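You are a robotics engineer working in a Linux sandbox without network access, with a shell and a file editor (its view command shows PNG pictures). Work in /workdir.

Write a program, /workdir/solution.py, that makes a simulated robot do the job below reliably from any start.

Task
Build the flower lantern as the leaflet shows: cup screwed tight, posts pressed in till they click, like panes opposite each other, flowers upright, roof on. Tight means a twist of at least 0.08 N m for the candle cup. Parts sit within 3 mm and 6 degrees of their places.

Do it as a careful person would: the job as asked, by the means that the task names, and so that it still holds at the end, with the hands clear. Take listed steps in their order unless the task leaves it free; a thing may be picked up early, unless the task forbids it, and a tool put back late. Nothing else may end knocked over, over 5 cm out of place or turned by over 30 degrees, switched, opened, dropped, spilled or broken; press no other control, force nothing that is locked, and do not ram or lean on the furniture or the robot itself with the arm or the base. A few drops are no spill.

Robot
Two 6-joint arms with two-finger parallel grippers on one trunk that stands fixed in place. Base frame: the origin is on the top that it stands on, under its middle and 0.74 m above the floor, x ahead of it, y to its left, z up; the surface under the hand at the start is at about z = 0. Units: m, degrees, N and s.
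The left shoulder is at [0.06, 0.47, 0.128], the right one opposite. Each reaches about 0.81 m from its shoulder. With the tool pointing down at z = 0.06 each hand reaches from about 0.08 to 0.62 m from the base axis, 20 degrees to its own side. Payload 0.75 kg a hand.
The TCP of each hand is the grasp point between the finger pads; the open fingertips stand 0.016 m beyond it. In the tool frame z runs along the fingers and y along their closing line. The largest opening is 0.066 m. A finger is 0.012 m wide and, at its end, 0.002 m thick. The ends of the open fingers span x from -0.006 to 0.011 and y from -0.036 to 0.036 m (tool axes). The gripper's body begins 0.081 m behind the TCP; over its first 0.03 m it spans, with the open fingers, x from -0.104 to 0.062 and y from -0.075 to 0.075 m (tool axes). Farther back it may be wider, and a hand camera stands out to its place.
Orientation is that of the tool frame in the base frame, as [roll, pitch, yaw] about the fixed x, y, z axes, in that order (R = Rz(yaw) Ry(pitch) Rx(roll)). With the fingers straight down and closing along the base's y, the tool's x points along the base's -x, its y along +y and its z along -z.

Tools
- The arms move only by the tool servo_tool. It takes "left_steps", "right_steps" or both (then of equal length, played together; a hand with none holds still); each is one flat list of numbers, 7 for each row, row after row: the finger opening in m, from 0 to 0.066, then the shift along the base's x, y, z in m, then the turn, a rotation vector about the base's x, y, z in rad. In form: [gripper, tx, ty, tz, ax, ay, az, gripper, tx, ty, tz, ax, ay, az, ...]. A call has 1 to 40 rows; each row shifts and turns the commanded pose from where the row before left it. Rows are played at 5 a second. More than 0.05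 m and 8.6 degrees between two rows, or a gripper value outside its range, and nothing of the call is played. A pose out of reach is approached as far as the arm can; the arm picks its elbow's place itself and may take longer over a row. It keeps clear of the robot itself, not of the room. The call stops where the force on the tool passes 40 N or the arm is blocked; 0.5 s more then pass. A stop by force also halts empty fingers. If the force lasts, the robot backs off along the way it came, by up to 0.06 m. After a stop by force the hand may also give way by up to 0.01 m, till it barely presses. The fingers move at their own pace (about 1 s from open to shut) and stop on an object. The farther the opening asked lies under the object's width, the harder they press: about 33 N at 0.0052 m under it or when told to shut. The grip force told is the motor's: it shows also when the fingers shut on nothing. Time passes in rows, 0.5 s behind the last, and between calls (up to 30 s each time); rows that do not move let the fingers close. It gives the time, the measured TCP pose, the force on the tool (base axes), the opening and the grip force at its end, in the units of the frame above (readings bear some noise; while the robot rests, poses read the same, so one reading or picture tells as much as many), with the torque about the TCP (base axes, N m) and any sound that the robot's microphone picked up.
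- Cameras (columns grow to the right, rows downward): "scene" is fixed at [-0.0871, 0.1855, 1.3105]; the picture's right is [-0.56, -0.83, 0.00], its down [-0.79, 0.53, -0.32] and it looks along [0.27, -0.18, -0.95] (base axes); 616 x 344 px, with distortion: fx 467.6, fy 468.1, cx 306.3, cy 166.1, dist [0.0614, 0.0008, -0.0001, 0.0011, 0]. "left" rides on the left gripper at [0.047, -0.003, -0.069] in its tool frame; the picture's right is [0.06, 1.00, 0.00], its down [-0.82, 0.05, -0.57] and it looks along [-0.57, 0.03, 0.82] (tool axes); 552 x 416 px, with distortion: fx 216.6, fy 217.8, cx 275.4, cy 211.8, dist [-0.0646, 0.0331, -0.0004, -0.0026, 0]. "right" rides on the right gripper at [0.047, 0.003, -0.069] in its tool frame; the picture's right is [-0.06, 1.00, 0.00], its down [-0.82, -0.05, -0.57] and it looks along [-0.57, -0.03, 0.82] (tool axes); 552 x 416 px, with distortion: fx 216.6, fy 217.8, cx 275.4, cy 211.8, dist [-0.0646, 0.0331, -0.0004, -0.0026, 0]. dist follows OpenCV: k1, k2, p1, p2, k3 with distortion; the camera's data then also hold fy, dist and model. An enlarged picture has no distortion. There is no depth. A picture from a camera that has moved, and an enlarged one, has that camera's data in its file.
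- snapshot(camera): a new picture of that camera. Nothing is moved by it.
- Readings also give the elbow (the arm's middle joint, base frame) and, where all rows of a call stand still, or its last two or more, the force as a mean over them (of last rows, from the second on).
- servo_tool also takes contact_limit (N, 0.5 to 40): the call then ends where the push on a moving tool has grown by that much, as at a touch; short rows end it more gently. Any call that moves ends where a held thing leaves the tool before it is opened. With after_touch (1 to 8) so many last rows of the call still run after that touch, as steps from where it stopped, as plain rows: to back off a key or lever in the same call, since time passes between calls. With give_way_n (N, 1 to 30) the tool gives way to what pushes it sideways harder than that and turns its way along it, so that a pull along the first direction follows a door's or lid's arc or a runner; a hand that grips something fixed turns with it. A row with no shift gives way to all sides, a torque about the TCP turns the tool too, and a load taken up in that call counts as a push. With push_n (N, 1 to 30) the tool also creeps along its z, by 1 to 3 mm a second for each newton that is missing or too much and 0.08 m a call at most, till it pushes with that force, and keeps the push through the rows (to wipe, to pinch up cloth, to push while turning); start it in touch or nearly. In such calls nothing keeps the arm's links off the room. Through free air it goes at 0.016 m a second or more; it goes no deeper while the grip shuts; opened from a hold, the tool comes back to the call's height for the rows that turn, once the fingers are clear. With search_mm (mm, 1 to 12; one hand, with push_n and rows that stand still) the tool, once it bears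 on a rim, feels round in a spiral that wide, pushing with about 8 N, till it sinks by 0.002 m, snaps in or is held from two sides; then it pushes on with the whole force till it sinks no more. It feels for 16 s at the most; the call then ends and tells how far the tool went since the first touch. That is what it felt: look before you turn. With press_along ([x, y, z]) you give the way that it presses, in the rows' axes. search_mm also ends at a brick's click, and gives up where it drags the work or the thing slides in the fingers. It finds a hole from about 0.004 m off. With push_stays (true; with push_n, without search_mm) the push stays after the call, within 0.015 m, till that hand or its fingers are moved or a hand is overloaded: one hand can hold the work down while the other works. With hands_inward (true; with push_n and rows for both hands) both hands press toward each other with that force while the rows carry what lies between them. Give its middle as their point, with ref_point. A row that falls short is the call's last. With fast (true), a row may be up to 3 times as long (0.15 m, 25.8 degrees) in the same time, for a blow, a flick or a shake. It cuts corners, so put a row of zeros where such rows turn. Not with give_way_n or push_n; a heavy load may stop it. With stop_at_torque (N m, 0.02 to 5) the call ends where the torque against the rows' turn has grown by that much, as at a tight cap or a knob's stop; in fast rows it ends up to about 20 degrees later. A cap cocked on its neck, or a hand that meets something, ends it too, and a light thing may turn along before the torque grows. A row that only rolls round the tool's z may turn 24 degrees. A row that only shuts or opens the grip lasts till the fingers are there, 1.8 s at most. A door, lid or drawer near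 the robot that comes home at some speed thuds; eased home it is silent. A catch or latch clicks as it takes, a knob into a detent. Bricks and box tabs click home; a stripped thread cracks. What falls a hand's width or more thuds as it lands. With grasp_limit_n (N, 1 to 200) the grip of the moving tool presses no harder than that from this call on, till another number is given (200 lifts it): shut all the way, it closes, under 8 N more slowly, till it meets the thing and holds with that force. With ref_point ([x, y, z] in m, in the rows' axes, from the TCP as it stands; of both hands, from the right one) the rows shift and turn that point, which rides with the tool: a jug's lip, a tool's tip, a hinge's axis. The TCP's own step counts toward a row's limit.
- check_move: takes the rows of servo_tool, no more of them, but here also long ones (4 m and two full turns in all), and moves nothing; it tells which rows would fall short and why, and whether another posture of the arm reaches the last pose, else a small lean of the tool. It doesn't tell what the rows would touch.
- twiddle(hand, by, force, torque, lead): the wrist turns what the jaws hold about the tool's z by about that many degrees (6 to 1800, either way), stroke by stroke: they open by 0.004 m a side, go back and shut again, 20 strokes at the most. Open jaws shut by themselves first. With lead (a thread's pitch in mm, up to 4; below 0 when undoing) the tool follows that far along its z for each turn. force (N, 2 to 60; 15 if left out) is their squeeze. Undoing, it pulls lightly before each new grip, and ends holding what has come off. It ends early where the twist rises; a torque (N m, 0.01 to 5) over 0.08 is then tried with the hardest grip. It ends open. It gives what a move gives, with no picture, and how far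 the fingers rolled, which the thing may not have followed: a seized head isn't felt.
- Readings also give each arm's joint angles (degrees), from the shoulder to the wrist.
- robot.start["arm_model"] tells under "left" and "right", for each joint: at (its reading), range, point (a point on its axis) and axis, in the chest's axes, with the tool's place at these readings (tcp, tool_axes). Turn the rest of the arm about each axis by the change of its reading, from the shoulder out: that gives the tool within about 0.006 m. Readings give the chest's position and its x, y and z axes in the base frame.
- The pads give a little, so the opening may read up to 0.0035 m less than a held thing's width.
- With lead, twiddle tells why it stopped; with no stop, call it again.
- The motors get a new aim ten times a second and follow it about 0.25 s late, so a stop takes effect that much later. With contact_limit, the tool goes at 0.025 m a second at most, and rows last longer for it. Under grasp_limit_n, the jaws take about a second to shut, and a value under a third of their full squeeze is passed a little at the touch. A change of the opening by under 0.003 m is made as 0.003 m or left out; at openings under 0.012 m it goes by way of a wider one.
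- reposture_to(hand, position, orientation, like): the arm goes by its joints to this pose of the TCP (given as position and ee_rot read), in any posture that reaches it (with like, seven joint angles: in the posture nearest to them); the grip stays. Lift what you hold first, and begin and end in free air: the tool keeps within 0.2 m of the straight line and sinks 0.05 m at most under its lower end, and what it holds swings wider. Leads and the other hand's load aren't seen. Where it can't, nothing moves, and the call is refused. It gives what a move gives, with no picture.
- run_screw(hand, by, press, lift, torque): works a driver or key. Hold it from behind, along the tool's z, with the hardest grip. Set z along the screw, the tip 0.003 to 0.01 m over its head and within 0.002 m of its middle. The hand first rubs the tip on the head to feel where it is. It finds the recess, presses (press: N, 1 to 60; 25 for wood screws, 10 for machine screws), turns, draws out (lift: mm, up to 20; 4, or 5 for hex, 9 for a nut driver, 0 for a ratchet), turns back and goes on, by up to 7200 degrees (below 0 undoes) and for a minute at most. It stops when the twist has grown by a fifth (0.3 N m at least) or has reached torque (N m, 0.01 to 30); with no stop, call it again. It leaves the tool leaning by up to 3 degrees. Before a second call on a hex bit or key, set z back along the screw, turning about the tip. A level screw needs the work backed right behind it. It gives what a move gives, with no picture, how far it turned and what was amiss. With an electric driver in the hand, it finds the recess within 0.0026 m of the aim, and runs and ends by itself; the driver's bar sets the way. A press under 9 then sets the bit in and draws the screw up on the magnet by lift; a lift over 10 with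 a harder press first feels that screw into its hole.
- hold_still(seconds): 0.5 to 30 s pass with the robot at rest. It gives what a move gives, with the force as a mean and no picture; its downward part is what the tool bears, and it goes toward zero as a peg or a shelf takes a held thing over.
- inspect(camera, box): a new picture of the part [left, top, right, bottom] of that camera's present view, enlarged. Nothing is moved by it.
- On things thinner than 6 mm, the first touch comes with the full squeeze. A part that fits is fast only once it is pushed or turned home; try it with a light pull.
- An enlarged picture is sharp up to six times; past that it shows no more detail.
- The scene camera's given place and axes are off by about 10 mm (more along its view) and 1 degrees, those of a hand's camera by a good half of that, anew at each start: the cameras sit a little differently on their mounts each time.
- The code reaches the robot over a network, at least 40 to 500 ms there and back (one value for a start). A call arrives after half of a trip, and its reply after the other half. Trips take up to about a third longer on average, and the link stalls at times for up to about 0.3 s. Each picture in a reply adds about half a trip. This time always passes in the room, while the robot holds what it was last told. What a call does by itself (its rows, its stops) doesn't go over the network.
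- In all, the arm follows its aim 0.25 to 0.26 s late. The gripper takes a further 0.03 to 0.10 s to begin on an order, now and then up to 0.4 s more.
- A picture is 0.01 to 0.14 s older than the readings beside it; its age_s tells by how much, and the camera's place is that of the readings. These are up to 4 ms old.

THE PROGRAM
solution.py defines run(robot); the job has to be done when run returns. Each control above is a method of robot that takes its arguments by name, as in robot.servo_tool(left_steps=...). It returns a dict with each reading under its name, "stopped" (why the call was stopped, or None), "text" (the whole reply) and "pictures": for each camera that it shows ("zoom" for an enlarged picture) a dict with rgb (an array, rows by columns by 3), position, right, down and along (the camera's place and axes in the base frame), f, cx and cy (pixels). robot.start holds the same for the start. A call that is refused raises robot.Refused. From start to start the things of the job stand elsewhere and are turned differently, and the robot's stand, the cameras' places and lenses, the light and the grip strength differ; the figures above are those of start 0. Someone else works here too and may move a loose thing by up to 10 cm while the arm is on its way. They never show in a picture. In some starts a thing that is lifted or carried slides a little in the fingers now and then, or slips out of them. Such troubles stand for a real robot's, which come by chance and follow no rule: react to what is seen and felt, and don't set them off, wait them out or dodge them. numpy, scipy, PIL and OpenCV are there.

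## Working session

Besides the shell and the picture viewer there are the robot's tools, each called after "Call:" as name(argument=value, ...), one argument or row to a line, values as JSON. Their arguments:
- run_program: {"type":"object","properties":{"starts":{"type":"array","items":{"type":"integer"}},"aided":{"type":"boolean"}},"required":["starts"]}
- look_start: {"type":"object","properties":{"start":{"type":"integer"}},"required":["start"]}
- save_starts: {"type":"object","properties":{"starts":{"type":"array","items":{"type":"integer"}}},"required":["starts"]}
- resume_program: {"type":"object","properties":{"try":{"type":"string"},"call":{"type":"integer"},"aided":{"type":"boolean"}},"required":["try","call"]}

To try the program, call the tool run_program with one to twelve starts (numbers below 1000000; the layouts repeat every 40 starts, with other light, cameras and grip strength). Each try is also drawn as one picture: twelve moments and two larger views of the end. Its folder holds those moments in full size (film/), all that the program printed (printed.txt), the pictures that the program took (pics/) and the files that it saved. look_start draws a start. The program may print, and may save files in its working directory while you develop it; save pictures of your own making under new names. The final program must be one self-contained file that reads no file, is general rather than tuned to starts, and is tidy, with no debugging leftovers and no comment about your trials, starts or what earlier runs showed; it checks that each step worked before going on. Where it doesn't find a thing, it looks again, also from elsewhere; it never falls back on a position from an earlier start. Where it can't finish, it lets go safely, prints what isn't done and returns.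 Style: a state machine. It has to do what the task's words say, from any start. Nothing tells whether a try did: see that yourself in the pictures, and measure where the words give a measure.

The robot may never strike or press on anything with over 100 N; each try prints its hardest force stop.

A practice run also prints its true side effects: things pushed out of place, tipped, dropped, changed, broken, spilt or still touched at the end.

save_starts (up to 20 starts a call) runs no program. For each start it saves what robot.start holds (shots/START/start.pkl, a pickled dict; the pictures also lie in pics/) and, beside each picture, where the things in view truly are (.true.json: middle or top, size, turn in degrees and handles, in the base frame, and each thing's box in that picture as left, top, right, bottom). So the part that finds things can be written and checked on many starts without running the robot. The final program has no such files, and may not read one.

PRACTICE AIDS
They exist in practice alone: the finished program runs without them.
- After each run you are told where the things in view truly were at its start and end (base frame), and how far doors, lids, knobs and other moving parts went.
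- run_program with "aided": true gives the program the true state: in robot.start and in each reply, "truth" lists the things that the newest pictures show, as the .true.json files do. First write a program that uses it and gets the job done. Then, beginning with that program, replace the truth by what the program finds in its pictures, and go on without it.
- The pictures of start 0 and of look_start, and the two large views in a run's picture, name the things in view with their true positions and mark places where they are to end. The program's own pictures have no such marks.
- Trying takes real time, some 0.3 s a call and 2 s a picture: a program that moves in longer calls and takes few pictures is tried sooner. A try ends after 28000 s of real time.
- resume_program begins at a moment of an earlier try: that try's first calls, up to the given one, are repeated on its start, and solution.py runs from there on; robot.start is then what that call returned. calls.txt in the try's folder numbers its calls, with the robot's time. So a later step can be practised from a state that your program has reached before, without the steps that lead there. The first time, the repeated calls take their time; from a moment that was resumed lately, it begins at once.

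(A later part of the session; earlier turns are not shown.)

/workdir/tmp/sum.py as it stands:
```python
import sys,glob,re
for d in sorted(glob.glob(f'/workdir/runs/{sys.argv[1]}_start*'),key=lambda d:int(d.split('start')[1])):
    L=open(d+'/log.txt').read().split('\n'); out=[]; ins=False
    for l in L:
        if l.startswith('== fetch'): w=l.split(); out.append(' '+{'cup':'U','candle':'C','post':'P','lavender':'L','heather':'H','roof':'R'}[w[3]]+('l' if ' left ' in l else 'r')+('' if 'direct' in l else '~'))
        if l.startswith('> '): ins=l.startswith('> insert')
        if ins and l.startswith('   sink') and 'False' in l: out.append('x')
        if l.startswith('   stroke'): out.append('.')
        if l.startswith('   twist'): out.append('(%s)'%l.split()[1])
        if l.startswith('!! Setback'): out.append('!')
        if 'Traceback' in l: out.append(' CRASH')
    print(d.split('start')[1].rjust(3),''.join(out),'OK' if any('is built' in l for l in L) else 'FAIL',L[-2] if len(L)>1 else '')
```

Call:
run_program(
  starts=[12,21,3,10,11,17,18,25,32,33,37,39],
)

```text
start 12: the program ran to its end; ended at 1491 s after 863 calls; force stops 0; side effects: none; picture: runs/022_start12/film.png
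truly, at the start (base frame, m): lantern plinth middle [0.363, 0.05, 0.025], turned -90.0 degrees; beeswax candle middle [0.57, 0.325, 0.019], turned 81.0 degrees; lavender pane middle [0.423, -0.105, 0.067], turned -90.0 degrees; heather pane middle [0.423, -0.23, 0.067], turned -90.0 degrees; heather pane middle [0.303, -0.105, 0.067], turned -90.0 degrees; lavender pane middle [0.303, -0.23, 0.067], turned -90.0 degrees; lantern roof middle [0.418, 0.23, 0.04], turned -90.0 degrees; candle cup middle [0.184, 0.344, 0.013], turned 29.0 degrees; grooved post middle [0.278, 0.355, 0.081], turned -90.0 degrees; grooved post middle [0.338, 0.355, 0.081], turned -90.0 degrees; grooved post middle [0.398, 0.355, 0.081], turned -90.0 degrees; grooved post middle [0.458, 0.355, 0.081], turned -90.0 degrees; flower lantern work board middle [0.363, 0.05, 0.014], turned -90.0 degrees; flower lantern leaflet middle [0.621, 0.021, 0.133], turned -89.0 degrees; purple square bead middle [0.303, 0.5, 0.024], turned -42.0 degrees; pink fluted bead middle [0.433, 0.5, 0.023], turned -90.0 degrees
truly, at the end (base frame, m): lantern plinth middle [0.364, 0.045, 0.025], turned -93.0 degrees; beeswax candle middle [0.365, 0.046, 0.075], turned 16.0 degrees; lavender pane middle [0.317, 0.048, 0.087], turned -93.0 degrees; heather pane middle [0.362, -0.002, 0.087], turned 177.0 degrees; heather pane middle [0.367, 0.093, 0.087], turned -3.0 degrees; lavender pane middle [0.412, 0.043, 0.087], turned -93.0 degrees; lantern roof middle [0.365, 0.045, 0.175], turned -93.0 degrees; candle cup middle [0.364, 0.045, 0.044], turned 12.0 degrees; grooved post middle [0.41, -0.005, 0.089], turned -93.0 degrees; grooved post middle [0.314, 0.0, 0.089], turned -93.0 degrees; grooved post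 middle [0.415, 0.091, 0.089], turned -94.0 degrees; grooved post middle [0.319, 0.096, 0.089], turned -93.0 degrees; purple square bead middle [0.303, 0.5, 0.024], turned -42.0 degrees; pink fluted bead middle [0.433, 0.5, 0.023], turned -90.0 degrees; green ball bead middle [0.293, 0.6, 0.029], turned -90.0 degrees; blue cone bead middle [0.433, 0.6, 0.025], turned -90.0 degrees
The cup is in place.
The candle is in place.
The post is in place.
The post is in place.
The post is in place.
The post is in place.
The lavender pane is in place.
The lavender pane is in place.
The heather pane is in place.
The heather pane is in place.
The roof is in place.
The lantern is built.

start 21: the program ran to its end; ended at 1702 s after 918 calls; force stops 1, the hardest at 43 N; side effects: none; picture: runs/022_start21/film.png
truly, at the start (base frame, m): lantern plinth middle [0.357, 0.11, 0.025], turned -88.0 degrees; beeswax candle middle [0.225, 0.182, 0.043], turned 79.0 degrees; lavender pane middle [0.421, -0.044, 0.067], turned -88.0 degrees; heather pane middle [0.425, -0.169, 0.067], turned -88.0 degrees; heather pane middle [0.302, -0.047, 0.067], turned -88.0 degrees; lavender pane middle [0.305, -0.172, 0.067], turned -88.0 degrees; lantern roof middle [0.427, 0.31, 0.04], turned 74.0 degrees; candle cup middle [0.201, 0.459, 0.018], turned -124.0 degrees; grooved post middle [0.264, 0.412, 0.081], turned -88.0 degrees; grooved post middle [0.324, 0.414, 0.081], turned -88.0 degrees; grooved post middle [0.384, 0.416, 0.081], turned -88.0 degrees; grooved post middle [0.444, 0.417, 0.081], turned -88.0 degrees; purple square bead middle [0.303, 0.55, 0.024], turned -42.0 degrees; pink fluted bead middle [0.433, 0.55, 0.023], turned -90.0 degrees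; flower lantern work board middle [0.357, 0.11, 0.014], turned -88.0 degrees; green ball bead middle [0.293, 0.65, 0.029], turned -90.0 degrees
truly, at the end (base frame, m): lantern plinth middle [0.361, 0.106, 0.025], turned -91.0 degrees; beeswax candle middle [0.36, 0.106, 0.075], turned 92.0 degrees; lavender pane middle [0.409, 0.104, 0.087], turned -91.0 degrees; heather pane middle [0.36, 0.058, 0.087], turned 179.0 degrees; heather pane middle [0.362, 0.154, 0.087], turned -1.0 degrees; lavender pane middle [0.312, 0.106, 0.087], turned -91.0 degrees; lantern roof middle [0.361, 0.106, 0.175], turned 89.0 degrees; candle cup middle [0.361, 0.106, 0.044], turned 115.0 degrees; grooved post middle [0.408, 0.057, 0.089], turned -91.0 degrees; grooved post middle [0.409, 0.153, 0.089], turned -92.0 degrees; grooved post middle [0.313, 0.154, 0.089], turned -91.0 degrees; grooved post middle [0.312, 0.058, 0.089], turned 179.0 degrees; purple square bead middle [0.303, 0.55, 0.024], turned -42.0 degrees; pink fluted bead middle [0.433, 0.55, 0.023], turned -90.0 degrees; flower lantern work board middle [0.358, 0.109, 0.014], turned -88.0 degrees; green ball bead middle [0.293, 0.65, 0.029], turned -90.0 degrees
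Setback in "fetch": stopped in row 4 (left hand): the force on the tool passed its limit at 43 N (the readings are from after the stop); the commanded pose is now the measured one
The cup is in place.
The candle is in place.
The post is in place.
The post is in place.
The post is in place.
The post is in place.
The lavender pane is in place.
The lavender pane is in place.
The heather pane is in place.
The heather pane is in place.
The roof is in place.
The lantern is built.

start 3: the program ran to its end; ended at 1332 s after 863 calls; force stops 0; side effects: none; picture: runs/022_start3/film.png
truly, at the start (base frame, m): lantern plinth middle [0.313, 0.0, 0.025], turned -90.0 degrees; beeswax candle middle [0.02, 0.201, 0.032], turned 42.0 degrees; lavender pane middle [0.373, -0.155, 0.067], turned -90.0 degrees; heather pane middle [0.373, -0.28, 0.067], turned -90.0 degrees; heather pane middle [0.253, -0.155, 0.067], turned -90.0 degrees; lavender pane middle [0.253, -0.28, 0.067], turned -90.0 degrees; lantern roof middle [0.368, 0.18, 0.04], turned -90.0 degrees; candle cup middle [0.226, 0.151, 0.024], turned -144.0 degrees; grooved post middle [0.228, 0.305, 0.081], turned -90.0 degrees; grooved post middle [0.288, 0.305, 0.081], turned -90.0 degrees; grooved post middle [0.348, 0.305, 0.081], turned -90.0 degrees; grooved post middle [0.408, 0.305, 0.081], turned -90.0 degrees; flower lantern work board middle [0.313, 0.0, 0.014], turned -90.0 degrees; pink fluted bead middle [0.383, 0.45, 0.023], turned -90.0 degrees; flower lantern leaflet middle [0.566, 0.017, 0.133], turned -90.0 degrees; purple square bead middle [0.253, 0.45, 0.024], turned -42.0 degrees
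truly, at the end (base frame, m): lantern plinth middle [0.313, -0.001, 0.025], turned -90.0 degrees; beeswax candle middle [0.313, -0.001, 0.075], turned 73.0 degrees; lavender pane middle [0.361, 0.0, 0.087], turned -90.0 degrees; heather pane middle [0.313, -0.049, 0.087], turned 0.0 degrees; heather pane middle [0.313, 0.047, 0.087], turned 0.0 degrees; lavender pane middle [0.265, -0.001, 0.087], turned -90.0 degrees; lantern roof middle [0.314, -0.001, 0.175], turned -90.0 degrees; candle cup middle [0.313, -0.001, 0.044], turned -141.0 degrees; grooved post middle [0.362, -0.049, 0.089], turned -90.0 degrees; grooved post middle [0.265, -0.049, 0.089], turned -90.0 degrees; grooved post middle [0.361, 0.047, 0.089], turned -90.0 degrees; grooved post middle [0.265, 0.047, 0.089], turned -89.0 degrees; purple square bead middle [0.253, 0.45, 0.024], turned -42.0 degrees; pink fluted bead middle [0.383, 0.45, 0.023], turned -90.0 degrees; green ball bead middle [0.243, 0.55, 0.029], turned -90.0 degrees; blue cone bead middle [0.383, 0.55, 0.025], turned -90.0 degrees
The cup is in place.
The candle is in place.
The post is in place.
The post is in place.
The post is in place.
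The post is in place.
The lavender pane is in place.
The lavender pane is in place.
The heather pane is in place.
The heather pane is in place.
The roof is in place.
The lantern is built.

start 10: the program ran to its end; ended at 1356 s after 820 calls; force stops 0; side effects: none; picture: runs/022_start10/film.png
truly, at the start (base frame, m): lantern plinth middle [0.293, -0.063, 0.025], turned -87.0 degrees; beeswax candle middle [0.187, 0.034, 0.043], turned -68.0 degrees; lavender pane middle [0.361, -0.215, 0.067], turned -87.0 degrees; heather pane middle [0.367, -0.34, 0.067], turned -87.0 degrees; heather pane middle [0.241, -0.221, 0.067], turned -87.0 degrees; lavender pane middle [0.247, -0.346, 0.067], turned -87.0 degrees; lantern roof middle [0.35, 0.124, 0.04], turned -74.0 degrees; candle cup middle [0.199, 0.296, 0.013], turned -179.0 degrees; grooved post middle [0.194, 0.237, 0.081], turned -87.0 degrees; grooved post middle [0.254, 0.24, 0.081], turned -87.0 degrees; grooved post middle [0.314, 0.243, 0.081], turned -87.0 degrees; grooved post middle [0.374, 0.246, 0.081], turned -87.0 degrees; flower lantern work board middle [0.293, -0.063, 0.014], turned -87.0 degrees; flower lantern leaflet middle [0.615, -0.026, 0.133], turned -87.0 degrees; purple square bead middle [0.303, 0.4, 0.024], turned -42.0 degrees; pink fluted bead middle [0.433, 0.4, 0.023], turned -90.0 degrees
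truly, at the end (base frame, m): lantern plinth middle [0.295, -0.061, 0.025], turned -87.0 degrees; beeswax candle middle [0.296, -0.06, 0.075], turned -79.0 degrees; lavender pane middle [0.343, -0.059, 0.087], turned -87.0 degrees; heather pane middle [0.293, -0.013, 0.087], turned 3.0 degrees; heather pane middle [0.297, -0.109, 0.087], turned 2.0 degrees; lavender pane middle [0.247, -0.062, 0.087], turned -87.0 degrees; lantern roof middle [0.295, -0.061, 0.175], turned -88.0 degrees; grooved post middle [0.249, -0.111, 0.089], turned -88.0 degrees; grooved post middle [0.345, -0.106, 0.089], turned -88.0 degrees; grooved post middle [0.341, -0.011, 0.089], turned -88.0 degrees; grooved post middle [0.245, -0.015, 0.089], turned -88.0 degrees; purple square bead middle [0.303, 0.4, 0.024], turned -42.0 degrees; green ball bead middle [0.293, 0.5, 0.029], turned -90.0 degrees; pink fluted bead middle [0.433, 0.4, 0.023], turned -90.0 degrees; blue cone bead middle [0.433, 0.5, 0.025], turned -90.0 degrees; candle dish middle [0.363, 0.63, 0.026], turned -90.0 degrees
The cup is in place.
The candle is in place.
The post is in place.
The post is in place.
The post is in place.
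The post is in place.
The lavender pane is in place.
The lavender pane is in place.
The heather pane is in place.
The heather pane is in place.
The roof is in place.
The lantern is built.

start 11: the program ran to its end; ended at 1536 s after 806 calls; force stops 0; side effects: none; picture: runs/022_start11/film.png
truly, at the start (base frame, m): lantern plinth middle [0.368, -0.083, 0.025], turned -90.0 degrees; beeswax candle middle [0.237, 0.123, 0.043], turned -174.0 degrees; lavender pane middle [0.428, -0.238, 0.067], turned -90.0 degrees; heather pane middle [0.428, -0.363, 0.067], turned -90.0 degrees; heather pane middle [0.308, -0.239, 0.067], turned -90.0 degrees; lavender pane middle [0.308, -0.364, 0.067], turned -90.0 degrees; lantern roof middle [0.409, 0.111, 0.04], turned 71.0 degrees; candle cup middle [0.191, 0.225, 0.013], turned -169.0 degrees; grooved post middle [0.282, 0.221, 0.081], turned -90.0 degrees; grooved post middle [0.342, 0.221, 0.081], turned -90.0 degrees; grooved post middle [0.402, 0.222, 0.081], turned -90.0 degrees; grooved post middle [0.462, 0.222, 0.081], turned -90.0 degrees; flower lantern work board middle [0.368, -0.083, 0.014], turned -90.0 degrees; purple square bead middle [0.303, 0.35, 0.024], turned -42.0 degrees; pink fluted bead middle [0.433, 0.35, 0.023], turned -90.0 degrees; flower lantern leaflet middle [0.632, -0.1, 0.133], turned -90.0 degrees
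truly, at the end (base frame, m): lantern plinth middle [0.369, -0.085, 0.025], turned -90.0 degrees; lavender pane middle [0.417, -0.085, 0.087], turned -90.0 degrees; heather pane middle [0.369, -0.036, 0.087], turned 0.0 degrees; heather pane middle [0.369, -0.132, 0.087], turned 0.0 degrees; lavender pane middle [0.321, -0.085, 0.087], turned -90.0 degrees; lantern roof middle [0.369, -0.084, 0.175], turned 90.0 degrees; grooved post middle [0.321, -0.132, 0.089], turned -90.0 degrees; grooved post middle [0.417, -0.037, 0.089], turned -90.0 degrees; grooved post middle [0.321, -0.036, 0.089], turned -90.0 degrees; grooved post middle [0.417, -0.133, 0.089], turned -90.0 degrees; purple square bead middle [0.303, 0.35, 0.024], turned -42.0 degrees; green ball bead middle [0.293, 0.45, 0.029], turned -90.0 degrees; pink fluted bead middle [0.433, 0.35, 0.023], turned -90.0 degrees; blue cone bead middle [0.433, 0.45, 0.025], turned -90.0 degrees; candle dish middle [0.363, 0.58, 0.026], turned -90.0 degrees; stacking candle work board middle [0.363, 0.58, 0.017], turned -90.0 degrees
The cup is in place.
The candle is in place.
The post is in place.
The post is in place.
The post is in place.
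The post is in place.
The lavender pane is in place.
The lavender pane is in place.
The heather pane is in place.
The heather pane is in place.
The roof is in place.
The lantern is built.

start 17: the program ran to its end; ended at 1428 s after 939 calls; force stops 0; side effects: none; picture: runs/022_start17/film.png
truly, at the start (base frame, m): lantern plinth middle [0.365, 0.048, 0.025], turned -90.0 degrees; beeswax candle middle [0.28, 0.297, 0.043], turned -170.0 degrees; lavender pane middle [0.425, -0.107, 0.067], turned -90.0 degrees; heather pane middle [0.425, -0.232, 0.067], turned -90.0 degrees; heather pane middle [0.305, -0.108, 0.067], turned -90.0 degrees; lavender pane middle [0.305, -0.233, 0.067], turned -90.0 degrees; lantern roof middle [0.419, 0.228, 0.04], turned -90.0 degrees; candle cup middle [0.189, 0.215, 0.013], turned 165.0 degrees; grooved post middle [0.279, 0.352, 0.081], turned -90.0 degrees; grooved post middle [0.339, 0.353, 0.081], turned -90.0 degrees; grooved post middle [0.399, 0.353, 0.081], turned -90.0 degrees; grooved post middle [0.459, 0.353, 0.081], turned -90.0 degrees; flower lantern work board middle [0.365, 0.048, 0.014], turned -90.0 degrees; flower lantern leaflet middle [0.63, 0.065, 0.133], turned -91.0 degrees; purple square bead middle [0.303, 0.5, 0.024], turned -42.0 degrees; pink fluted bead middle [0.433, 0.5, 0.023], turned -90.0 degrees
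truly, at the end (base frame, m): lantern plinth middle [0.367, 0.044, 0.025], turned -90.0 degrees; beeswax candle middle [0.367, 0.044, 0.075], turned 174.0 degrees; lavender pane middle [0.319, 0.045, 0.087], turned -90.0 degrees; heather pane middle [0.367, -0.003, 0.087], turned 180.0 degrees; heather pane middle [0.368, 0.093, 0.087], turned 0.0 degrees; lavender pane middle [0.415, 0.044, 0.087], turned -91.0 degrees; lantern roof middle [0.367, 0.045, 0.175], turned -90.0 degrees; candle cup middle [0.367, 0.044, 0.044], turned -177.0 degrees; grooved post middle [0.415, -0.004, 0.089], turned -91.0 degrees; grooved post middle [0.319, -0.003, 0.089], turned -91.0 degrees; grooved post middle [0.415, 0.092, 0.089], turned -91.0 degrees; grooved post middle [0.319, 0.093, 0.089], turned -90.0 degrees; purple square bead middle [0.303, 0.5, 0.024], turned -42.0 degrees; green ball bead middle [0.293, 0.6, 0.029], turned -90.0 degrees; pink fluted bead middle [0.433, 0.5, 0.023], turned -90.0 degrees; blue cone bead middle [0.433, 0.6, 0.025], turned -90.0 degrees
Setback in "fetch": the cup is not where it was
The cup is in place.
The candle is in place.
The post is in place.
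The post is in place.
The post is in place.
Setback in "fetch": the left arm is held back
Setback in "fetch": the left arm finds no free way
Setback in "fetch": the left arm finds no free way
Setback in "fetch": the left arm finds no free way
The post is in place.
The lavender pane is in place.
The lavender pane is in place.
The heather pane is in place.
The heather pane is in place.
The roof is in place.
The lantern is built.

start 18: the program ran to its end; ended at 1750 s after 952 calls; force stops 0; side effects: none; picture: runs/022_start18/film.png
truly, at the start (base frame, m): lantern plinth middle [0.374, -0.03, 0.025], turned -91.0 degrees; beeswax candle middle [0.186, 0.186, 0.032], turned -145.0 degrees; lavender pane middle [0.432, -0.186, 0.067], turned -91.0 degrees; heather pane middle [0.43, -0.311, 0.067], turned -91.0 degrees; heather pane middle [0.312, -0.184, 0.067], turned -91.0 degrees; lavender pane middle [0.31, -0.309, 0.067], turned -91.0 degrees; lantern roof middle [0.432, 0.149, 0.04], turned -91.0 degrees; candle cup middle [0.31, 0.127, 0.024], turned -152.0 degrees; grooved post middle [0.295, 0.276, 0.081], turned -91.0 degrees; grooved post middle [0.355, 0.275, 0.081], turned -91.0 degrees; grooved post middle [0.415, 0.275, 0.081], turned -91.0 degrees; grooved post middle [0.474, 0.274, 0.081], turned -91.0 degrees; flower lantern work board middle [0.374, -0.03, 0.014], turned -91.0 degrees; purple square bead middle [0.303, 0.4, 0.024], turned -42.0 degrees; flower lantern leaflet middle [0.632, -0.05, 0.133], turned -90.0 degrees; pink fluted bead middle [0.433, 0.4, 0.023], turned -90.0 degrees
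truly, at the end (base frame, m): lantern plinth middle [0.377, -0.029, 0.025], turned -91.0 degrees; beeswax candle middle [0.378, -0.029, 0.075], turned -130.0 degrees; lavender pane middle [0.426, -0.029, 0.087], turned -90.0 degrees; heather pane middle [0.43, -0.31, 0.067], turned -91.0 degrees; heather pane middle [0.312, -0.183, 0.067], turned -91.0 degrees; lavender pane middle [0.329, -0.029, 0.087], turned -90.0 degrees; lantern roof middle [0.433, 0.15, 0.04], turned -91.0 degrees; candle cup middle [0.377, -0.029, 0.044], turned 158.0 degrees; grooved post middle [0.329, -0.076, 0.089], turned -91.0 degrees; grooved post middle [0.426, 0.019, 0.089], turned -90.0 degrees; grooved post middle [0.33, 0.02, 0.089], turned -91.0 degrees; grooved post middle [0.425, -0.077, 0.089], turned -91.0 degrees; purple square bead middle [0.303, 0.4, 0.024], turned -42.0 degrees; green ball bead middle [0.293, 0.5, 0.029], turned -90.0 degrees; pink fluted bead middle [0.433, 0.4, 0.023], turned -90.0 degrees; blue cone bead middle [0.433, 0.5, 0.025], turned -90.0 degrees
Setback in "fetch": the cup is not where it was
The cup is in place.
The candle is in place.
The post is in place.
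The post is in place.
The post is in place.
The post is in place.
The lavender pane is in place.
The lavender pane is in place.
Setback in "fetch": the heather pane is not where it was
Setback in "fetch": the heather pane is not where it was
Setback in "fetch": the heather pane is not where it was
Setback in "choose": the heather pane is not where it was
Setback in "choose": the heather pane is not where it was
Setback in "fetch": the heather pane is not where it was
Setback in "choose": the heather pane is not where it was
Setback in "fetch": the heather pane is not where it was
Setback in "choose": the heather pane is not where it was
Setback in "choose": the heather pane is not where it was
Not done: heather pane, heather pane, roof

start 25: the program ran to its end; ended at 1407 s after 814 calls; force stops 0; side effects: none; picture: runs/022_start25/film.png
truly, at the start (base frame, m): lantern plinth middle [0.313, -0.1, 0.025], turned -90.0 degrees; beeswax candle middle [0.126, 0.004, 0.032], turned -155.0 degrees; lavender pane middle [0.373, -0.255, 0.067], turned -90.0 degrees; heather pane middle [0.373, -0.38, 0.067], turned -90.0 degrees; heather pane middle [0.253, -0.255, 0.067], turned -90.0 degrees; lavender pane middle [0.253, -0.38, 0.067], turned -90.0 degrees; lantern roof middle [0.368, 0.08, 0.04], turned -90.0 degrees; candle cup middle [0.258, 0.007, 0.024], turned -95.0 degrees; grooved post middle [0.228, 0.205, 0.081], turned -90.0 degrees; grooved post middle [0.288, 0.205, 0.081], turned -90.0 degrees; grooved post middle [0.348, 0.205, 0.081], turned -90.0 degrees; grooved post middle [0.408, 0.205, 0.081], turned -90.0 degrees; flower lantern work board middle [0.313, -0.1, 0.014], turned -90.0 degrees; flower lantern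 leaflet middle [0.569, -0.132, 0.133], turned -91.0 degrees; pink fluted bead middle [0.383, 0.35, 0.023], turned -90.0 degrees; purple square bead middle [0.253, 0.35, 0.024], turned -42.0 degrees
truly, at the end (base frame, m): lantern plinth middle [0.313, -0.101, 0.025], turned -90.0 degrees; beeswax candle middle [0.313, -0.1, 0.075], turned 174.0 degrees; lavender pane middle [0.361, -0.1, 0.087], turned -90.0 degrees; heather pane middle [0.313, -0.053, 0.087], turned 0.0 degrees; heather pane middle [0.313, -0.149, 0.087], turned 0.0 degrees; lavender pane middle [0.265, -0.1, 0.087], turned -90.0 degrees; lantern roof middle [0.313, -0.1, 0.175], turned -90.0 degrees; grooved post middle [0.265, -0.148, 0.089], turned -90.0 degrees; grooved post middle [0.361, -0.053, 0.089], turned -90.0 degrees; grooved post middle [0.265, -0.052, 0.089], turned -90.0 degrees; grooved post middle [0.361, -0.149, 0.089], turned -90.0 degrees; purple square bead middle [0.253, 0.35, 0.024], turned -42.0 degrees; green ball bead middle [0.243, 0.45, 0.029], turned -90.0 degrees; pink fluted bead middle [0.383, 0.35, 0.023], turned -90.0 degrees; blue cone bead middle [0.383, 0.45, 0.025], turned -90.0 degrees; candle dish middle [0.313, 0.58, 0.026], turned -90.0 degrees
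The cup is in place.
The candle is in place.
The post is in place.
The post is in place.
The post is in place.
The post is in place.
The lavender pane is in place.
The lavender pane is in place.
The heather pane is in place.
The heather pane is in place.
The roof is in place.
The lantern is built.

start 32: the program ran to its end; ended at 1303 s after 794 calls; force stops 0; side effects: none; picture: runs/022_start32/film.png
truly, at the start (base frame, m): lantern plinth middle [0.363, 0.1, 0.025], turned -90.0 degrees; beeswax candle middle [0.552, 0.432, 0.032], turned 129.0 degrees; lavender pane middle [0.423, -0.055, 0.067], turned -90.0 degrees; heather pane middle [0.423, -0.18, 0.067], turned -90.0 degrees; heather pane middle [0.303, -0.055, 0.067], turned -90.0 degrees; lavender pane middle [0.303, -0.18, 0.067], turned -90.0 degrees; lantern roof middle [0.429, 0.269, 0.04], turned 148.0 degrees; candle cup middle [0.18, 0.323, 0.013], turned -98.0 degrees; grooved post middle [0.278, 0.405, 0.081], turned -90.0 degrees; grooved post middle [0.338, 0.405, 0.081], turned -90.0 degrees; grooved post middle [0.398, 0.405, 0.081], turned -90.0 degrees; grooved post middle [0.458, 0.405, 0.081], turned -90.0 degrees; flower lantern work board middle [0.363, 0.1, 0.014], turned -90.0 degrees; purple square bead middle [0.303, 0.55, 0.024], turned -42.0 degrees; pink fluted bead middle [0.433, 0.55, 0.023], turned -90.0 degrees; flower lantern leaflet middle [0.635, 0.122, 0.133], turned -90.0 degrees
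truly, at the end (base frame, m): lantern plinth middle [0.364, 0.099, 0.025], turned -90.0 degrees; beeswax candle middle [0.364, 0.098, 0.075], turned 82.0 degrees; lavender pane middle [0.412, 0.098, 0.087], turned -90.0 degrees; heather pane middle [0.364, 0.05, 0.087], turned -180.0 degrees; heather pane middle [0.364, 0.147, 0.087], turned 0.0 degrees; lavender pane middle [0.316, 0.098, 0.087], turned -90.0 degrees; lantern roof middle [0.364, 0.099, 0.175], turned 90.0 degrees; candle cup middle [0.364, 0.099, 0.044], turned -79.0 degrees; grooved post middle [0.412, 0.051, 0.089], turned -90.0 degrees; grooved post middle [0.412, 0.147, 0.089], turned -90.0 degrees; grooved post middle [0.316, 0.147, 0.089], turned -90.0 degrees; grooved post middle [0.316, 0.051, 0.089], turned 180.0 degrees; purple square bead middle [0.303, 0.55, 0.024], turned -42.0 degrees; pink fluted bead middle [0.433, 0.55, 0.023], turned -90.0 degrees; green ball bead middle [0.293, 0.65, 0.029], turned -90.0 degrees; flower lantern work board middle [0.363, 0.1, 0.014], turned -90.0 degrees
Setback in "choose": the cup is not where it was
The cup is in place.
The candle is in place.
The post is in place.
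The post is in place.
The post is in place.
The post is in place.
The lavender pane is in place.
The lavender pane is in place.
The heather pane is in place.
The heather pane is in place.
The roof is in place.
The lantern is built.

start 33: the program ran to its end; ended at 1881 s after 932 calls; force stops 0; side effects: none; picture: runs/022_start33/film.png
truly, at the start (base frame, m): lantern plinth middle [0.361, -0.117, 0.025], turned -90.0 degrees; beeswax candle middle [0.345, 0.278, 0.032], turned 167.0 degrees; lavender pane middle [0.421, -0.272, 0.067], turned -90.0 degrees; heather pane middle [0.421, -0.397, 0.067], turned -90.0 degrees; heather pane middle [0.301, -0.272, 0.067], turned -90.0 degrees; lavender pane middle [0.301, -0.397, 0.067], turned -90.0 degrees; lantern roof middle [0.416, 0.063, 0.04], turned -90.0 degrees; candle cup middle [0.237, 0.249, 0.013], turned -177.0 degrees; grooved post middle [0.276, 0.188, 0.081], turned -90.0 degrees; grooved post middle [0.336, 0.188, 0.081], turned -90.0 degrees; grooved post middle [0.396, 0.188, 0.081], turned -90.0 degrees; grooved post middle [0.456, 0.188, 0.081], turned -90.0 degrees; flower lantern work board middle [0.361, -0.117, 0.014], turned -90.0 degrees; flower lantern leaflet middle [0.628, -0.042, 0.133], turned -91.0 degrees; purple square bead middle [0.303, 0.4, 0.024], turned -42.0 degrees; pink fluted bead middle [0.433, 0.4, 0.023], turned -90.0 degrees
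truly, at the end (base frame, m): lantern plinth middle [0.364, -0.116, 0.025], turned -91.0 degrees; lavender pane middle [0.411, -0.118, 0.087], turned -91.0 degrees; heather pane middle [0.364, -0.069, 0.087], turned -1.0 degrees; heather pane middle [0.362, -0.164, 0.087], turned -1.0 degrees; lavender pane middle [0.315, -0.115, 0.087], turned -91.0 degrees; lantern roof middle [0.364, -0.116, 0.175], turned -91.0 degrees; grooved post middle [0.41, -0.165, 0.089], turned -91.0 degrees; grooved post middle [0.413, -0.07, 0.089], turned -91.0 degrees; grooved post middle [0.317, -0.067, 0.089], turned -92.0 degrees; grooved post middle [0.314, -0.163, 0.089], turned -92.0 degrees; purple square bead middle [0.303, 0.4, 0.024], turned -42.0 degrees; green ball bead middle [0.293, 0.5, 0.029], turned -90.0 degrees; pink fluted bead middle [0.433, 0.4, 0.023], turned -90.0 degrees; candle dish middle [0.363, 0.63, 0.026], turned -90.0 degrees; stacking candle work board middle [0.363, 0.63, 0.017], turned -90.0 degrees; flower lantern work board middle [0.362, -0.116, 0.014], turned -90.0 degrees
The cup is in place.
The candle is in place.
The post is in place.
The post is in place.
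The post is in place.
The post is in place.
The lavender pane is in place.
The lavender pane is in place.
The heather pane is in place.
The heather pane is in place.
Setback in "fetch": stopped in row 5 (right hand): the held thing left the tool; the commanded pose is now the measured one
The roof is in place.
The lantern is built.

start 37: the program ran to its end; ended at 1359 s after 786 calls; force stops 0; side effects: none; picture: runs/022_start37/film.png
truly, at the start (base frame, m): lantern plinth middle [0.327, -0.012, 0.025], turned -89.0 degrees; beeswax candle middle [0.144, 0.15, 0.032], turned 131.0 degrees; lavender pane middle [0.388, -0.166, 0.067], turned -89.0 degrees; heather pane middle [0.389, -0.291, 0.067], turned -89.0 degrees; heather pane middle [0.268, -0.167, 0.067], turned -89.0 degrees; lavender pane middle [0.269, -0.292, 0.067], turned -89.0 degrees; lantern roof middle [0.38, 0.169, 0.04], turned -89.0 degrees; candle cup middle [0.27, 0.181, 0.024], turned 35.0 degrees; grooved post middle [0.239, 0.292, 0.081], turned -89.0 degrees; grooved post middle [0.299, 0.293, 0.081], turned -89.0 degrees; grooved post middle [0.359, 0.293, 0.081], turned -89.0 degrees; grooved post middle [0.419, 0.294, 0.081], turned -89.0 degrees; flower lantern work board middle [0.327, -0.012, 0.014], turned -89.0 degrees; flower lantern leaflet middle [0.583, 0.053, 0.133], turned -90.0 degrees; pink fluted bead middle [0.383, 0.45, 0.023], turned -90.0 degrees; purple square bead middle [0.253, 0.45, 0.024], turned -42.0 degrees
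truly, at the end (base frame, m): lantern plinth middle [0.326, -0.01, 0.025], turned -89.0 degrees; beeswax candle middle [0.326, -0.01, 0.075], turned 147.0 degrees; lavender pane middle [0.374, -0.01, 0.087], turned -89.0 degrees; heather pane middle [0.327, -0.058, 0.087], turned 1.0 degrees; heather pane middle [0.326, 0.038, 0.087], turned 1.0 degrees; lavender pane middle [0.278, -0.011, 0.087], turned -89.0 degrees; lantern roof middle [0.326, -0.011, 0.175], turned -89.0 degrees; grooved post middle [0.278, -0.059, 0.089], turned -89.0 degrees; grooved post middle [0.374, -0.058, 0.089], turned -89.0 degrees; grooved post middle [0.373, 0.038, 0.089], turned -89.0 degrees; grooved post middle [0.277, 0.037, 0.089], turned -89.0 degrees; purple square bead middle [0.253, 0.45, 0.024], turned -42.0 degrees; pink fluted bead middle [0.383, 0.45, 0.023], turned -90.0 degrees; green ball bead middle [0.243, 0.55, 0.029], turned -90.0 degrees; blue cone bead middle [0.383, 0.55, 0.025], turned -90.0 degrees; candle dish middle [0.313, 0.68, 0.026], turned -90.0 degrees
The cup is in place.
The candle is in place.
The post is in place.
The post is in place.
The post is in place.
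The post is in place.
The lavender pane is in place.
The lavender pane is in place.
The heather pane is in place.
The heather pane is in place.
The roof is in place.
The lantern is built.

start 39: the program ran to its end; ended at 1608 s after 809 calls; force stops 0; side effects: none; picture: runs/022_start39/film.png
truly, at the start (base frame, m): lantern plinth middle [0.341, -0.075, 0.025], turned -93.0 degrees; beeswax candle middle [0.15, 0.175, 0.019], turned -99.0 degrees; lavender pane middle [0.393, -0.233, 0.067], turned -93.0 degrees; heather pane middle [0.387, -0.358, 0.067], turned -93.0 degrees; heather pane middle [0.273, -0.227, 0.067], turned -93.0 degrees; lavender pane middle [0.267, -0.352, 0.067], turned -93.0 degrees; lantern roof middle [0.405, 0.102, 0.04], turned -93.0 degrees; candle cup middle [0.183, 0.055, 0.013], turned -65.0 degrees; grooved post middle [0.271, 0.234, 0.081], turned -93.0 degrees; grooved post middle [0.331, 0.231, 0.081], turned -93.0 degrees; grooved post middle [0.391, 0.228, 0.081], turned -93.0 degrees; grooved post middle [0.451, 0.224, 0.081], turned -93.0 degrees; flower lantern work board middle [0.341, -0.075, 0.014], turned -93.0 degrees; purple square bead middle [0.303, 0.4, 0.024], turned -42.0 degrees; flower lantern leaflet middle [0.623, -0.032, 0.133], turned -89.0 degrees; pink fluted bead middle [0.433, 0.4, 0.023], turned -90.0 degrees
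truly, at the end (base frame, m): lantern plinth middle [0.341, -0.075, 0.025], turned -92.0 degrees; beeswax candle middle [0.341, -0.075, 0.075], turned -36.0 degrees; lavender pane middle [0.389, -0.077, 0.087], turned -93.0 degrees; heather pane middle [0.343, -0.027, 0.087], turned -2.0 degrees; heather pane middle [0.339, -0.123, 0.087], turned -2.0 degrees; lavender pane middle [0.293, -0.072, 0.087], turned -92.0 degrees; lantern roof middle [0.341, -0.075, 0.175], turned -92.0 degrees; candle cup middle [0.341, -0.075, 0.044], turned -92.0 degrees; grooved post middle [0.387, -0.125, 0.089], turned -93.0 degrees; grooved post middle [0.291, -0.121, 0.089], turned -92.0 degrees; grooved post middle [0.391, -0.029, 0.089], turned -93.0 degrees; grooved post middle [0.295, -0.025, 0.089], turned -93.0 degrees; purple square bead middle [0.303, 0.4, 0.024], turned -42.0 degrees; green ball bead middle [0.293, 0.5, 0.029], turned -90.0 degrees; pink fluted bead middle [0.433, 0.4, 0.023], turned -90.0 degrees; blue cone bead middle [0.433, 0.5, 0.025], turned -90.0 degrees
The cup is in place.
The candle is in place.
The post is in place.
The post is in place.
The post is in place.
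The post is in place.
The lavender pane is in place.
The lavender pane is in place.
The heather pane is in place.
The heather pane is in place.
The roof is in place.
The lantern is built.
```

```bash
cd /workdir; python tmp/sum.py 022; awk '/RESULT lavender/{n++} n>=2' runs/022_start18/log.txt | head -48 | cut -c1-200
```

```text
  3  Ul....(0.15).(0.21) Cl Pl Pl Pl Pl Lr Lrxx Hl Hr Rl OK cpu 101 wall 1783
 10  Ul~ Urx....(0.2) Cr Pl Pl Pl Pl Lr Lr Hr Hr Rl OK cpu 127 wall 1848
 11  Ul~ Ur....(0.28) Cr Pl Pl Pl Pl Lr Lr Hr Hr Rr OK cpu 124 wall 1938
 12  Ul....(0.22) Cl~ Cl Plxx Pl Pl Pl Lr Lr Hl Hr Rl OK cpu 123 wall 1885
 17  Ul! Ul....(0.15).(0.2) Cl Pl Plx Pl Pl! Pl! Pl! Pl! Plx Lrx Lr Hl Hr Rl OK cpu 145 wall 1858
 18  Ul~! Ul~ Ur....(0.15).(0.2) Cl Pl Plx Pl Pl Lr Lr Hr! Hr! Hr!!! Hr!! Hr!!! FAIL cpu 166 wall 1964
 21  Ul~! Ul~ Ul....(0.17).(0.25) Cl Pl Pl Plx Pl Ll Lr Hl Hrx Rl OK cpu 132 wall 2071
 25  Ur....(0.26) Cr Pl Plx Plx Pl Lr Lr Hr Hr Rrx OK cpu 102 wall 1840
 32 ! Ul....(0.22) Cl Pl Pl Pl Pl Ll Lrx Hl Hr Rl OK cpu 113 wall 1665
 33  Ul~ Ur....(0.37) Cl Pr Plx Plx Pl Lr Lr Hr Hr Rr! Rrx OK cpu 135 wall 2195
 37  Ul....(0.27) Cl Pl Pl Pl Pl Lr Lr Hl Hr Rl OK cpu 105 wall 1767
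 39  Ur....(0.22) Cl Pl Pl Pl Pl Lr Lr Hrx Hr Rl OK cpu 98 wall 1961
RESULT lavender pane #724 [0.0, 0.0, 0.0, 0.0, 0.0, 0.0]
!! The lavender pane is in place. #724
== fetch #724 heather pane right direct cost 3.2 tilt 50 short 8
   calib #729 r 0.8/0.1 657/731 pl 0.91 [2.4, 0.6, 0.3]
   LOW heather pane #729 [-0.6, 0.1, -0.1, 0.0, 0.4, 0.4] sup 0.15 n 51
   measure heather pane #729 [0.4, -0.2, 0.3, -0.1, -0.2, 0.0] sup 1.00 n 259
!! Setback in "fetch": the heather pane is not where it was #729
> recover #729 t 1250.3
> search #734 t 1256.8
   calib #737 r 0.1/0.0 247/287 pl 0.80 [2.5, 0.4, 0.4]
   calib #740 r 0.1/0.0 212/243 pl 0.84 [2.4, 0.4, 0.4]
   calib #743 r 0.1/0.0 337/408 pl 0.75 [2.2, 0.4, 0.6]
   found heather pane #743 [ 322.37 -199.29   11.61] tilt 0 sup 0.96/103 score 1.42
   calib #748 r 0.5/0.1 834/962 pl 0.84 [2.1, 0.6, 0.7]
   calib #753 r 0.4/0.0 609/712 pl 0.82 [2.4, 0.4, 0.5]
   found heather pane #753 [ 322.68 -199.42   10.88] tilt 0 sup 0.87/387 score 1.31
== fetch #753 heather pane right direct cost 3.2 tilt 50 short 8
   calib #758 r 0.7/0.1 659/683 pl 0.94 [2.2, 0.6, 0.5]
   LOW heather pane #758 [-0.3, 0.2, -0.3, 0.0, 0.3, 0.3] sup 0.20 n 48
   measure heather pane #758 [0.1, 0.0, 0.3, 0.2, -0.0, 0.0] sup 0.99 n 260
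!! Setback in "fetch": the heather pane is not where it was #758
> recover #758 t 1318.1
> search #763 t 1324.6
   calib #766 r 0.3/0.1 288/349 pl 0.75 [2.3, 0.2, 0.5]
   calib #769 r 0.1/0.0 246/305 pl 0.70 [2.4, 0.2, 0.4]
   calib #772 r 0.1/0.0 315/367 pl 0.79 [2.2, 0.2, 0.9]
   found heather pane #772 [ 322.51 -199.25   12.11] tilt 0 sup 0.96/107 score 1.42
   calib #777 r 0.7/0.1 964/1239 pl 0.72 [2.8, 1.0, 0.0]
   calib #781 r 0.2/0.1 606/658 pl 0.93 [2.6, 0.8, 0.4]
   found heather pane #781 [ 322.26 -198.99   10.71] tilt 0 sup 0.59/390 score 1.00
== fetch #781 heather pane right direct cost 3.2 tilt 50 short 8
   calib #786 r 0.4/0.1 620/660 pl 0.90 [2.3, 0.9, 0.4]
   LOW heather pane #786 [-1.5, 0.7, 0.0, 0.2, 0.9, -0.4] sup 0.19 n 51
   measure heather pane #786 [-0.0, 0.0, 0.0, -0.2, 0.0, -0.1] sup 0.95 n 209
!! Setback in "fetch": the heather pane is not where it was #786
> recover #786 t 1383.5
> search #790 t 1388.0
   calib #793 r 0.4/0.0 301/368 pl 0.75 [2.6, 0.5, 0.5]
   calib #796 r 0.1/0.0 282/363 pl 0.69 [2.6, 0.5, 0.5]
   calib #799 r 0.1/0.0 275/292 pl 0.91 [2.5, 0.3, 0.4]
   found heather pane #799 [ 322.69 -199.17   12.49] tilt 0 sup 0.93/120 score 1.39
   calib #803 r 0.5/0.0 510/535 pl 0.95 [2.5, 0.4, 0.1]
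   calib #807 r 0.5/0.0 849/979 pl 0.84 [2.2, 0.9, 0.7]
   found heather pane #807 None
!! Setback in "choose": the heather pane is not where it was #807
> recover #807 t 1429.6
> search #811 t 1436.1
   calib #814 r 0.1/0.0 255/294 pl 0.79 [2.3, 0.7, 0.6]
```

```bash
cd /workdir && sed -n 9,24p runs/022_start21/log.txt | cut -c1-220; grep -n -B6 -A14 "held back" runs/022_start17/log.txt | cut -c1-220; grep -n -B5 -A22 "Setback" runs/022_start33/log.txt | cut -c1-200
```

```text
== fetch #69 cup left rest cost 5.3 tilt 33 short 0
   calib #74 l 0.8/0.1 283/313 pl 0.00 [-0.4, -0.1, -0.0]
   measure cup #74 [1.3, 0.1, -0.3, -0.5, -1.6, -0.0] sup 0.64 n 418
    #77 servo_tool STOP stopped in row 4 (left hand): the force on the tool passed its limit at 43 N (the readings are from after the stop); the commanded pose is now the measured one []
!! Setback in "fetch": stopped in row 4 (left hand): the force on the tool passed its limit at 43 N (the readings are from after the stop); the commanded pose is now the measured one #77
> recover #77 t 201.7
== fetch #82 cup left rest cost 4.8 tilt 33 short 0
   calib #86 l 0.7/0.1 290/331 pl 0.00 [-0.4, -0.1, -0.0]
   measure cup #86 [-0.5, -0.4, 0.4, -2.1, 2.2, 0.0] sup 0.67 n 423
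   picked #89 gap 46.5 grip 28.4
> carry #91 t 227.5
   hover #96 True 0.8,-1.1,14.8|2 (1)
   calib #102 l 0.3/0.0 108/114 r 0.7/0.3 500/560 pl 0.93 [-0.2, -0.1, -0.0]
   measure cup #102 [0.1, -0.1, 0.2, 4.6, 2.1, 0.1] sup 0.48 n 588
   measure cup #102 [-3.8, 2.3, 0.1, 10.0, 10.7, 6.5] sup 0.63 n 638
   measure cup #102 [-3.8, 2.3, 0.1, 10.0, 10.8, 7.8] sup 0.63 n 640
150-   measure post #480 [0.9, -3.0, 0.1, -2.0, -0.6, 0.1] sup 0.96 n 638
151-   measure post #480 [0.0, -0.0, -0.0, -0.0, -0.0, -0.0] sup 0.96 n 638
152-RESULT post #480 [0.0, 0.2, 0.0, -0.0, -0.0, -0.1]
153-!! The post is in place. #480
154-== fetch #480 post left direct cost 0.1 tilt 0 short 0
155-    #483 servo_tool  [('left hand out of reach, approached as far as the arm can', 'row 3 (row 3: the arm is stretched; short by 0.007 m and 1.0 degrees)')]
156:!! Setback in "fetch": the left arm is held back #483
157-> recover #483 t 831.4
158-== fetch #487 post left direct cost 0.1 tilt 0 short 0
159-!! Setback in "fetch": the left arm finds no free way #488
160-> recover #488 t 840.2
161-== fetch #492 post left direct cost 0.1 tilt 0 short 0
162-!! Setback in "fetch": the left arm finds no free way #493
163-> recover #493 t 853.1
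164-== fetch #497 post left direct cost 0.1 tilt 0 short 0
165-!! Setback in "fetch": the left arm finds no free way #498
166-> recover #498 t 866.1
167-== fetch #502 post left direct cost 0.1 tilt 0 short 0
168-   calib #507 l 0.4/0.0 480/493 pl 0.00 [1.7, -2.4, -0.5]
169-   measure post #507 [-0.0, 0.0, 0.1, -0.0, 0.0, 0.1] sup 0.95 n 271
170-   picked #511 gap 15.2 grip 32.1
275-== fetch #817 roof right direct cost 1.0 tilt 25 short 0
276-   calib #822 r 0.2/0.0 178/178 pl 0.00 [1.5, -0.9, -1.3]
277-   measure roof #822 [0.4, -0.1, 0.5, -0.0, -0.1, 0.1] sup 0.92 n 610
278-   picked #830 gap 14.8 grip 32.9
279-    #831 servo_tool STOP stopped in row 5 (right hand): the held thing left the tool; the commanded pose is now the measured one []
280:!! Setback in "fetch": stopped in row 5 (right hand): the held thing left the tool; the commanded pose is now the measured one #831
281-> recover #831 t 1653.8
282-> search #838 t 1664.4
283-   calib #842 l 0.3/0.1 307/358 pl 0.77 [1.5, -0.9, -1.4]
284-   calib #845 l 0.1/0.0 323/390 pl 0.71 [1.4, -1.0, -1.3]
285-   calib #849 r 0.6/0.1 157/192 pl 0.65 [1.8, -0.6, -1.2]
286-   found roof #849 [403.81  36.93  10.75] tilt 0 sup 0.95/399 score 1.41
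287-   calib #855 l 0.4/0.0 247/267 pl 0.88 [1.7, -0.9, -1.3]
288-   calib #860 l 0.5/0.0 686/844 pl 0.78 [1.4, -1.0, -1.7]
289-   found roof #860 [403.84  36.96  10.75] tilt 0 sup 0.97/1215 score 1.43
290-== fetch #860 roof right direct cost 1.0 tilt 25 short 0
291-   calib #865 r 0.4/0.0 165/174 pl 0.00 [1.4, -1.0, -1.7]
292-   measure roof #865 [0.2, -0.0, 0.2, 0.0, 0.1, 0.2] sup 0.92 n 612
293-   picked #870 gap 14.8 grip 33.2
294-> carry #874 t 1783.5
295-   hover #878 True -0.5,0.2,24.2|2 (1)
296-   calib #884 r 0.0/0.0 6/10 l 0.2/0.1 581/681 pl 0.83 [1.6, -0.6, -1.4]
297-   measure roof #884 [-0.1, -0.2, 0.1, -0.0, 0.1, 0.1] sup 0.91 n 1218
298-> insert #884 t 1810.5
299-   hover #884 True  (0)
300-   sink #894 False 0.5,0.6,22.9|1 0.0,0.3,22.4|2 1.0,-0.4,22.3|-0 0.6,-0.4,21.3|2 -0.7,1.1,18.8|0 0.3,0.9,16.8|2 0.5,-0.3,14.5|2 -0.4,-0.6,11.4|6 -0.8,-1.0,11.0|9 -0.7,-0.8,11.0|13 (10)
301-   calib #903 r 0.0/0.0 3/4 l 0.2/0.1 614/736 pl 0.81 [1.6, -0.3, -1.4]
302-   measure roof #903 [-0.2, 0.7, 0.8, 0.6, -0.0, -0.3] sup 0.83 n 1190
```

```bash
cd /workdir && ls && wc -l src/*.py && cat mk.sh && ls runs | tail -30
```

```text
__pycache__
dev.py
exp
mk.sh
pics
runs
shots
solution.py
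src
start0
tmp
   142 src/a_geometry.py
    75 src/b_kinematics.py
   176 src/c_shapes.py
   131 src/d_things.py
   253 src/e_vision.py
   252 src/f_arm.py
   226 src/g_scene.py
   230 src/h_plan.py
   249 src/i_finder.py
   251 src/j_hands.py
   227 src/k_job.py
  2212 total
#!/bin/bash
cd /workdir; cat src/*.py "$@" > solution.py; python -m py_compile solution.py
019_start25
019_start3
019_start5
019_start7
020_start0
020_start12
020_start14
020_start16
020_start2
020_start21
020_start22
020_start28
020_start38
020_start4
020_start6
020_start9
021_start12
021_start21
022_start10
022_start11
022_start12
022_start17
022_start18
022_start21
022_start25
022_start3
022_start32
022_start33
022_start37
022_start39
```

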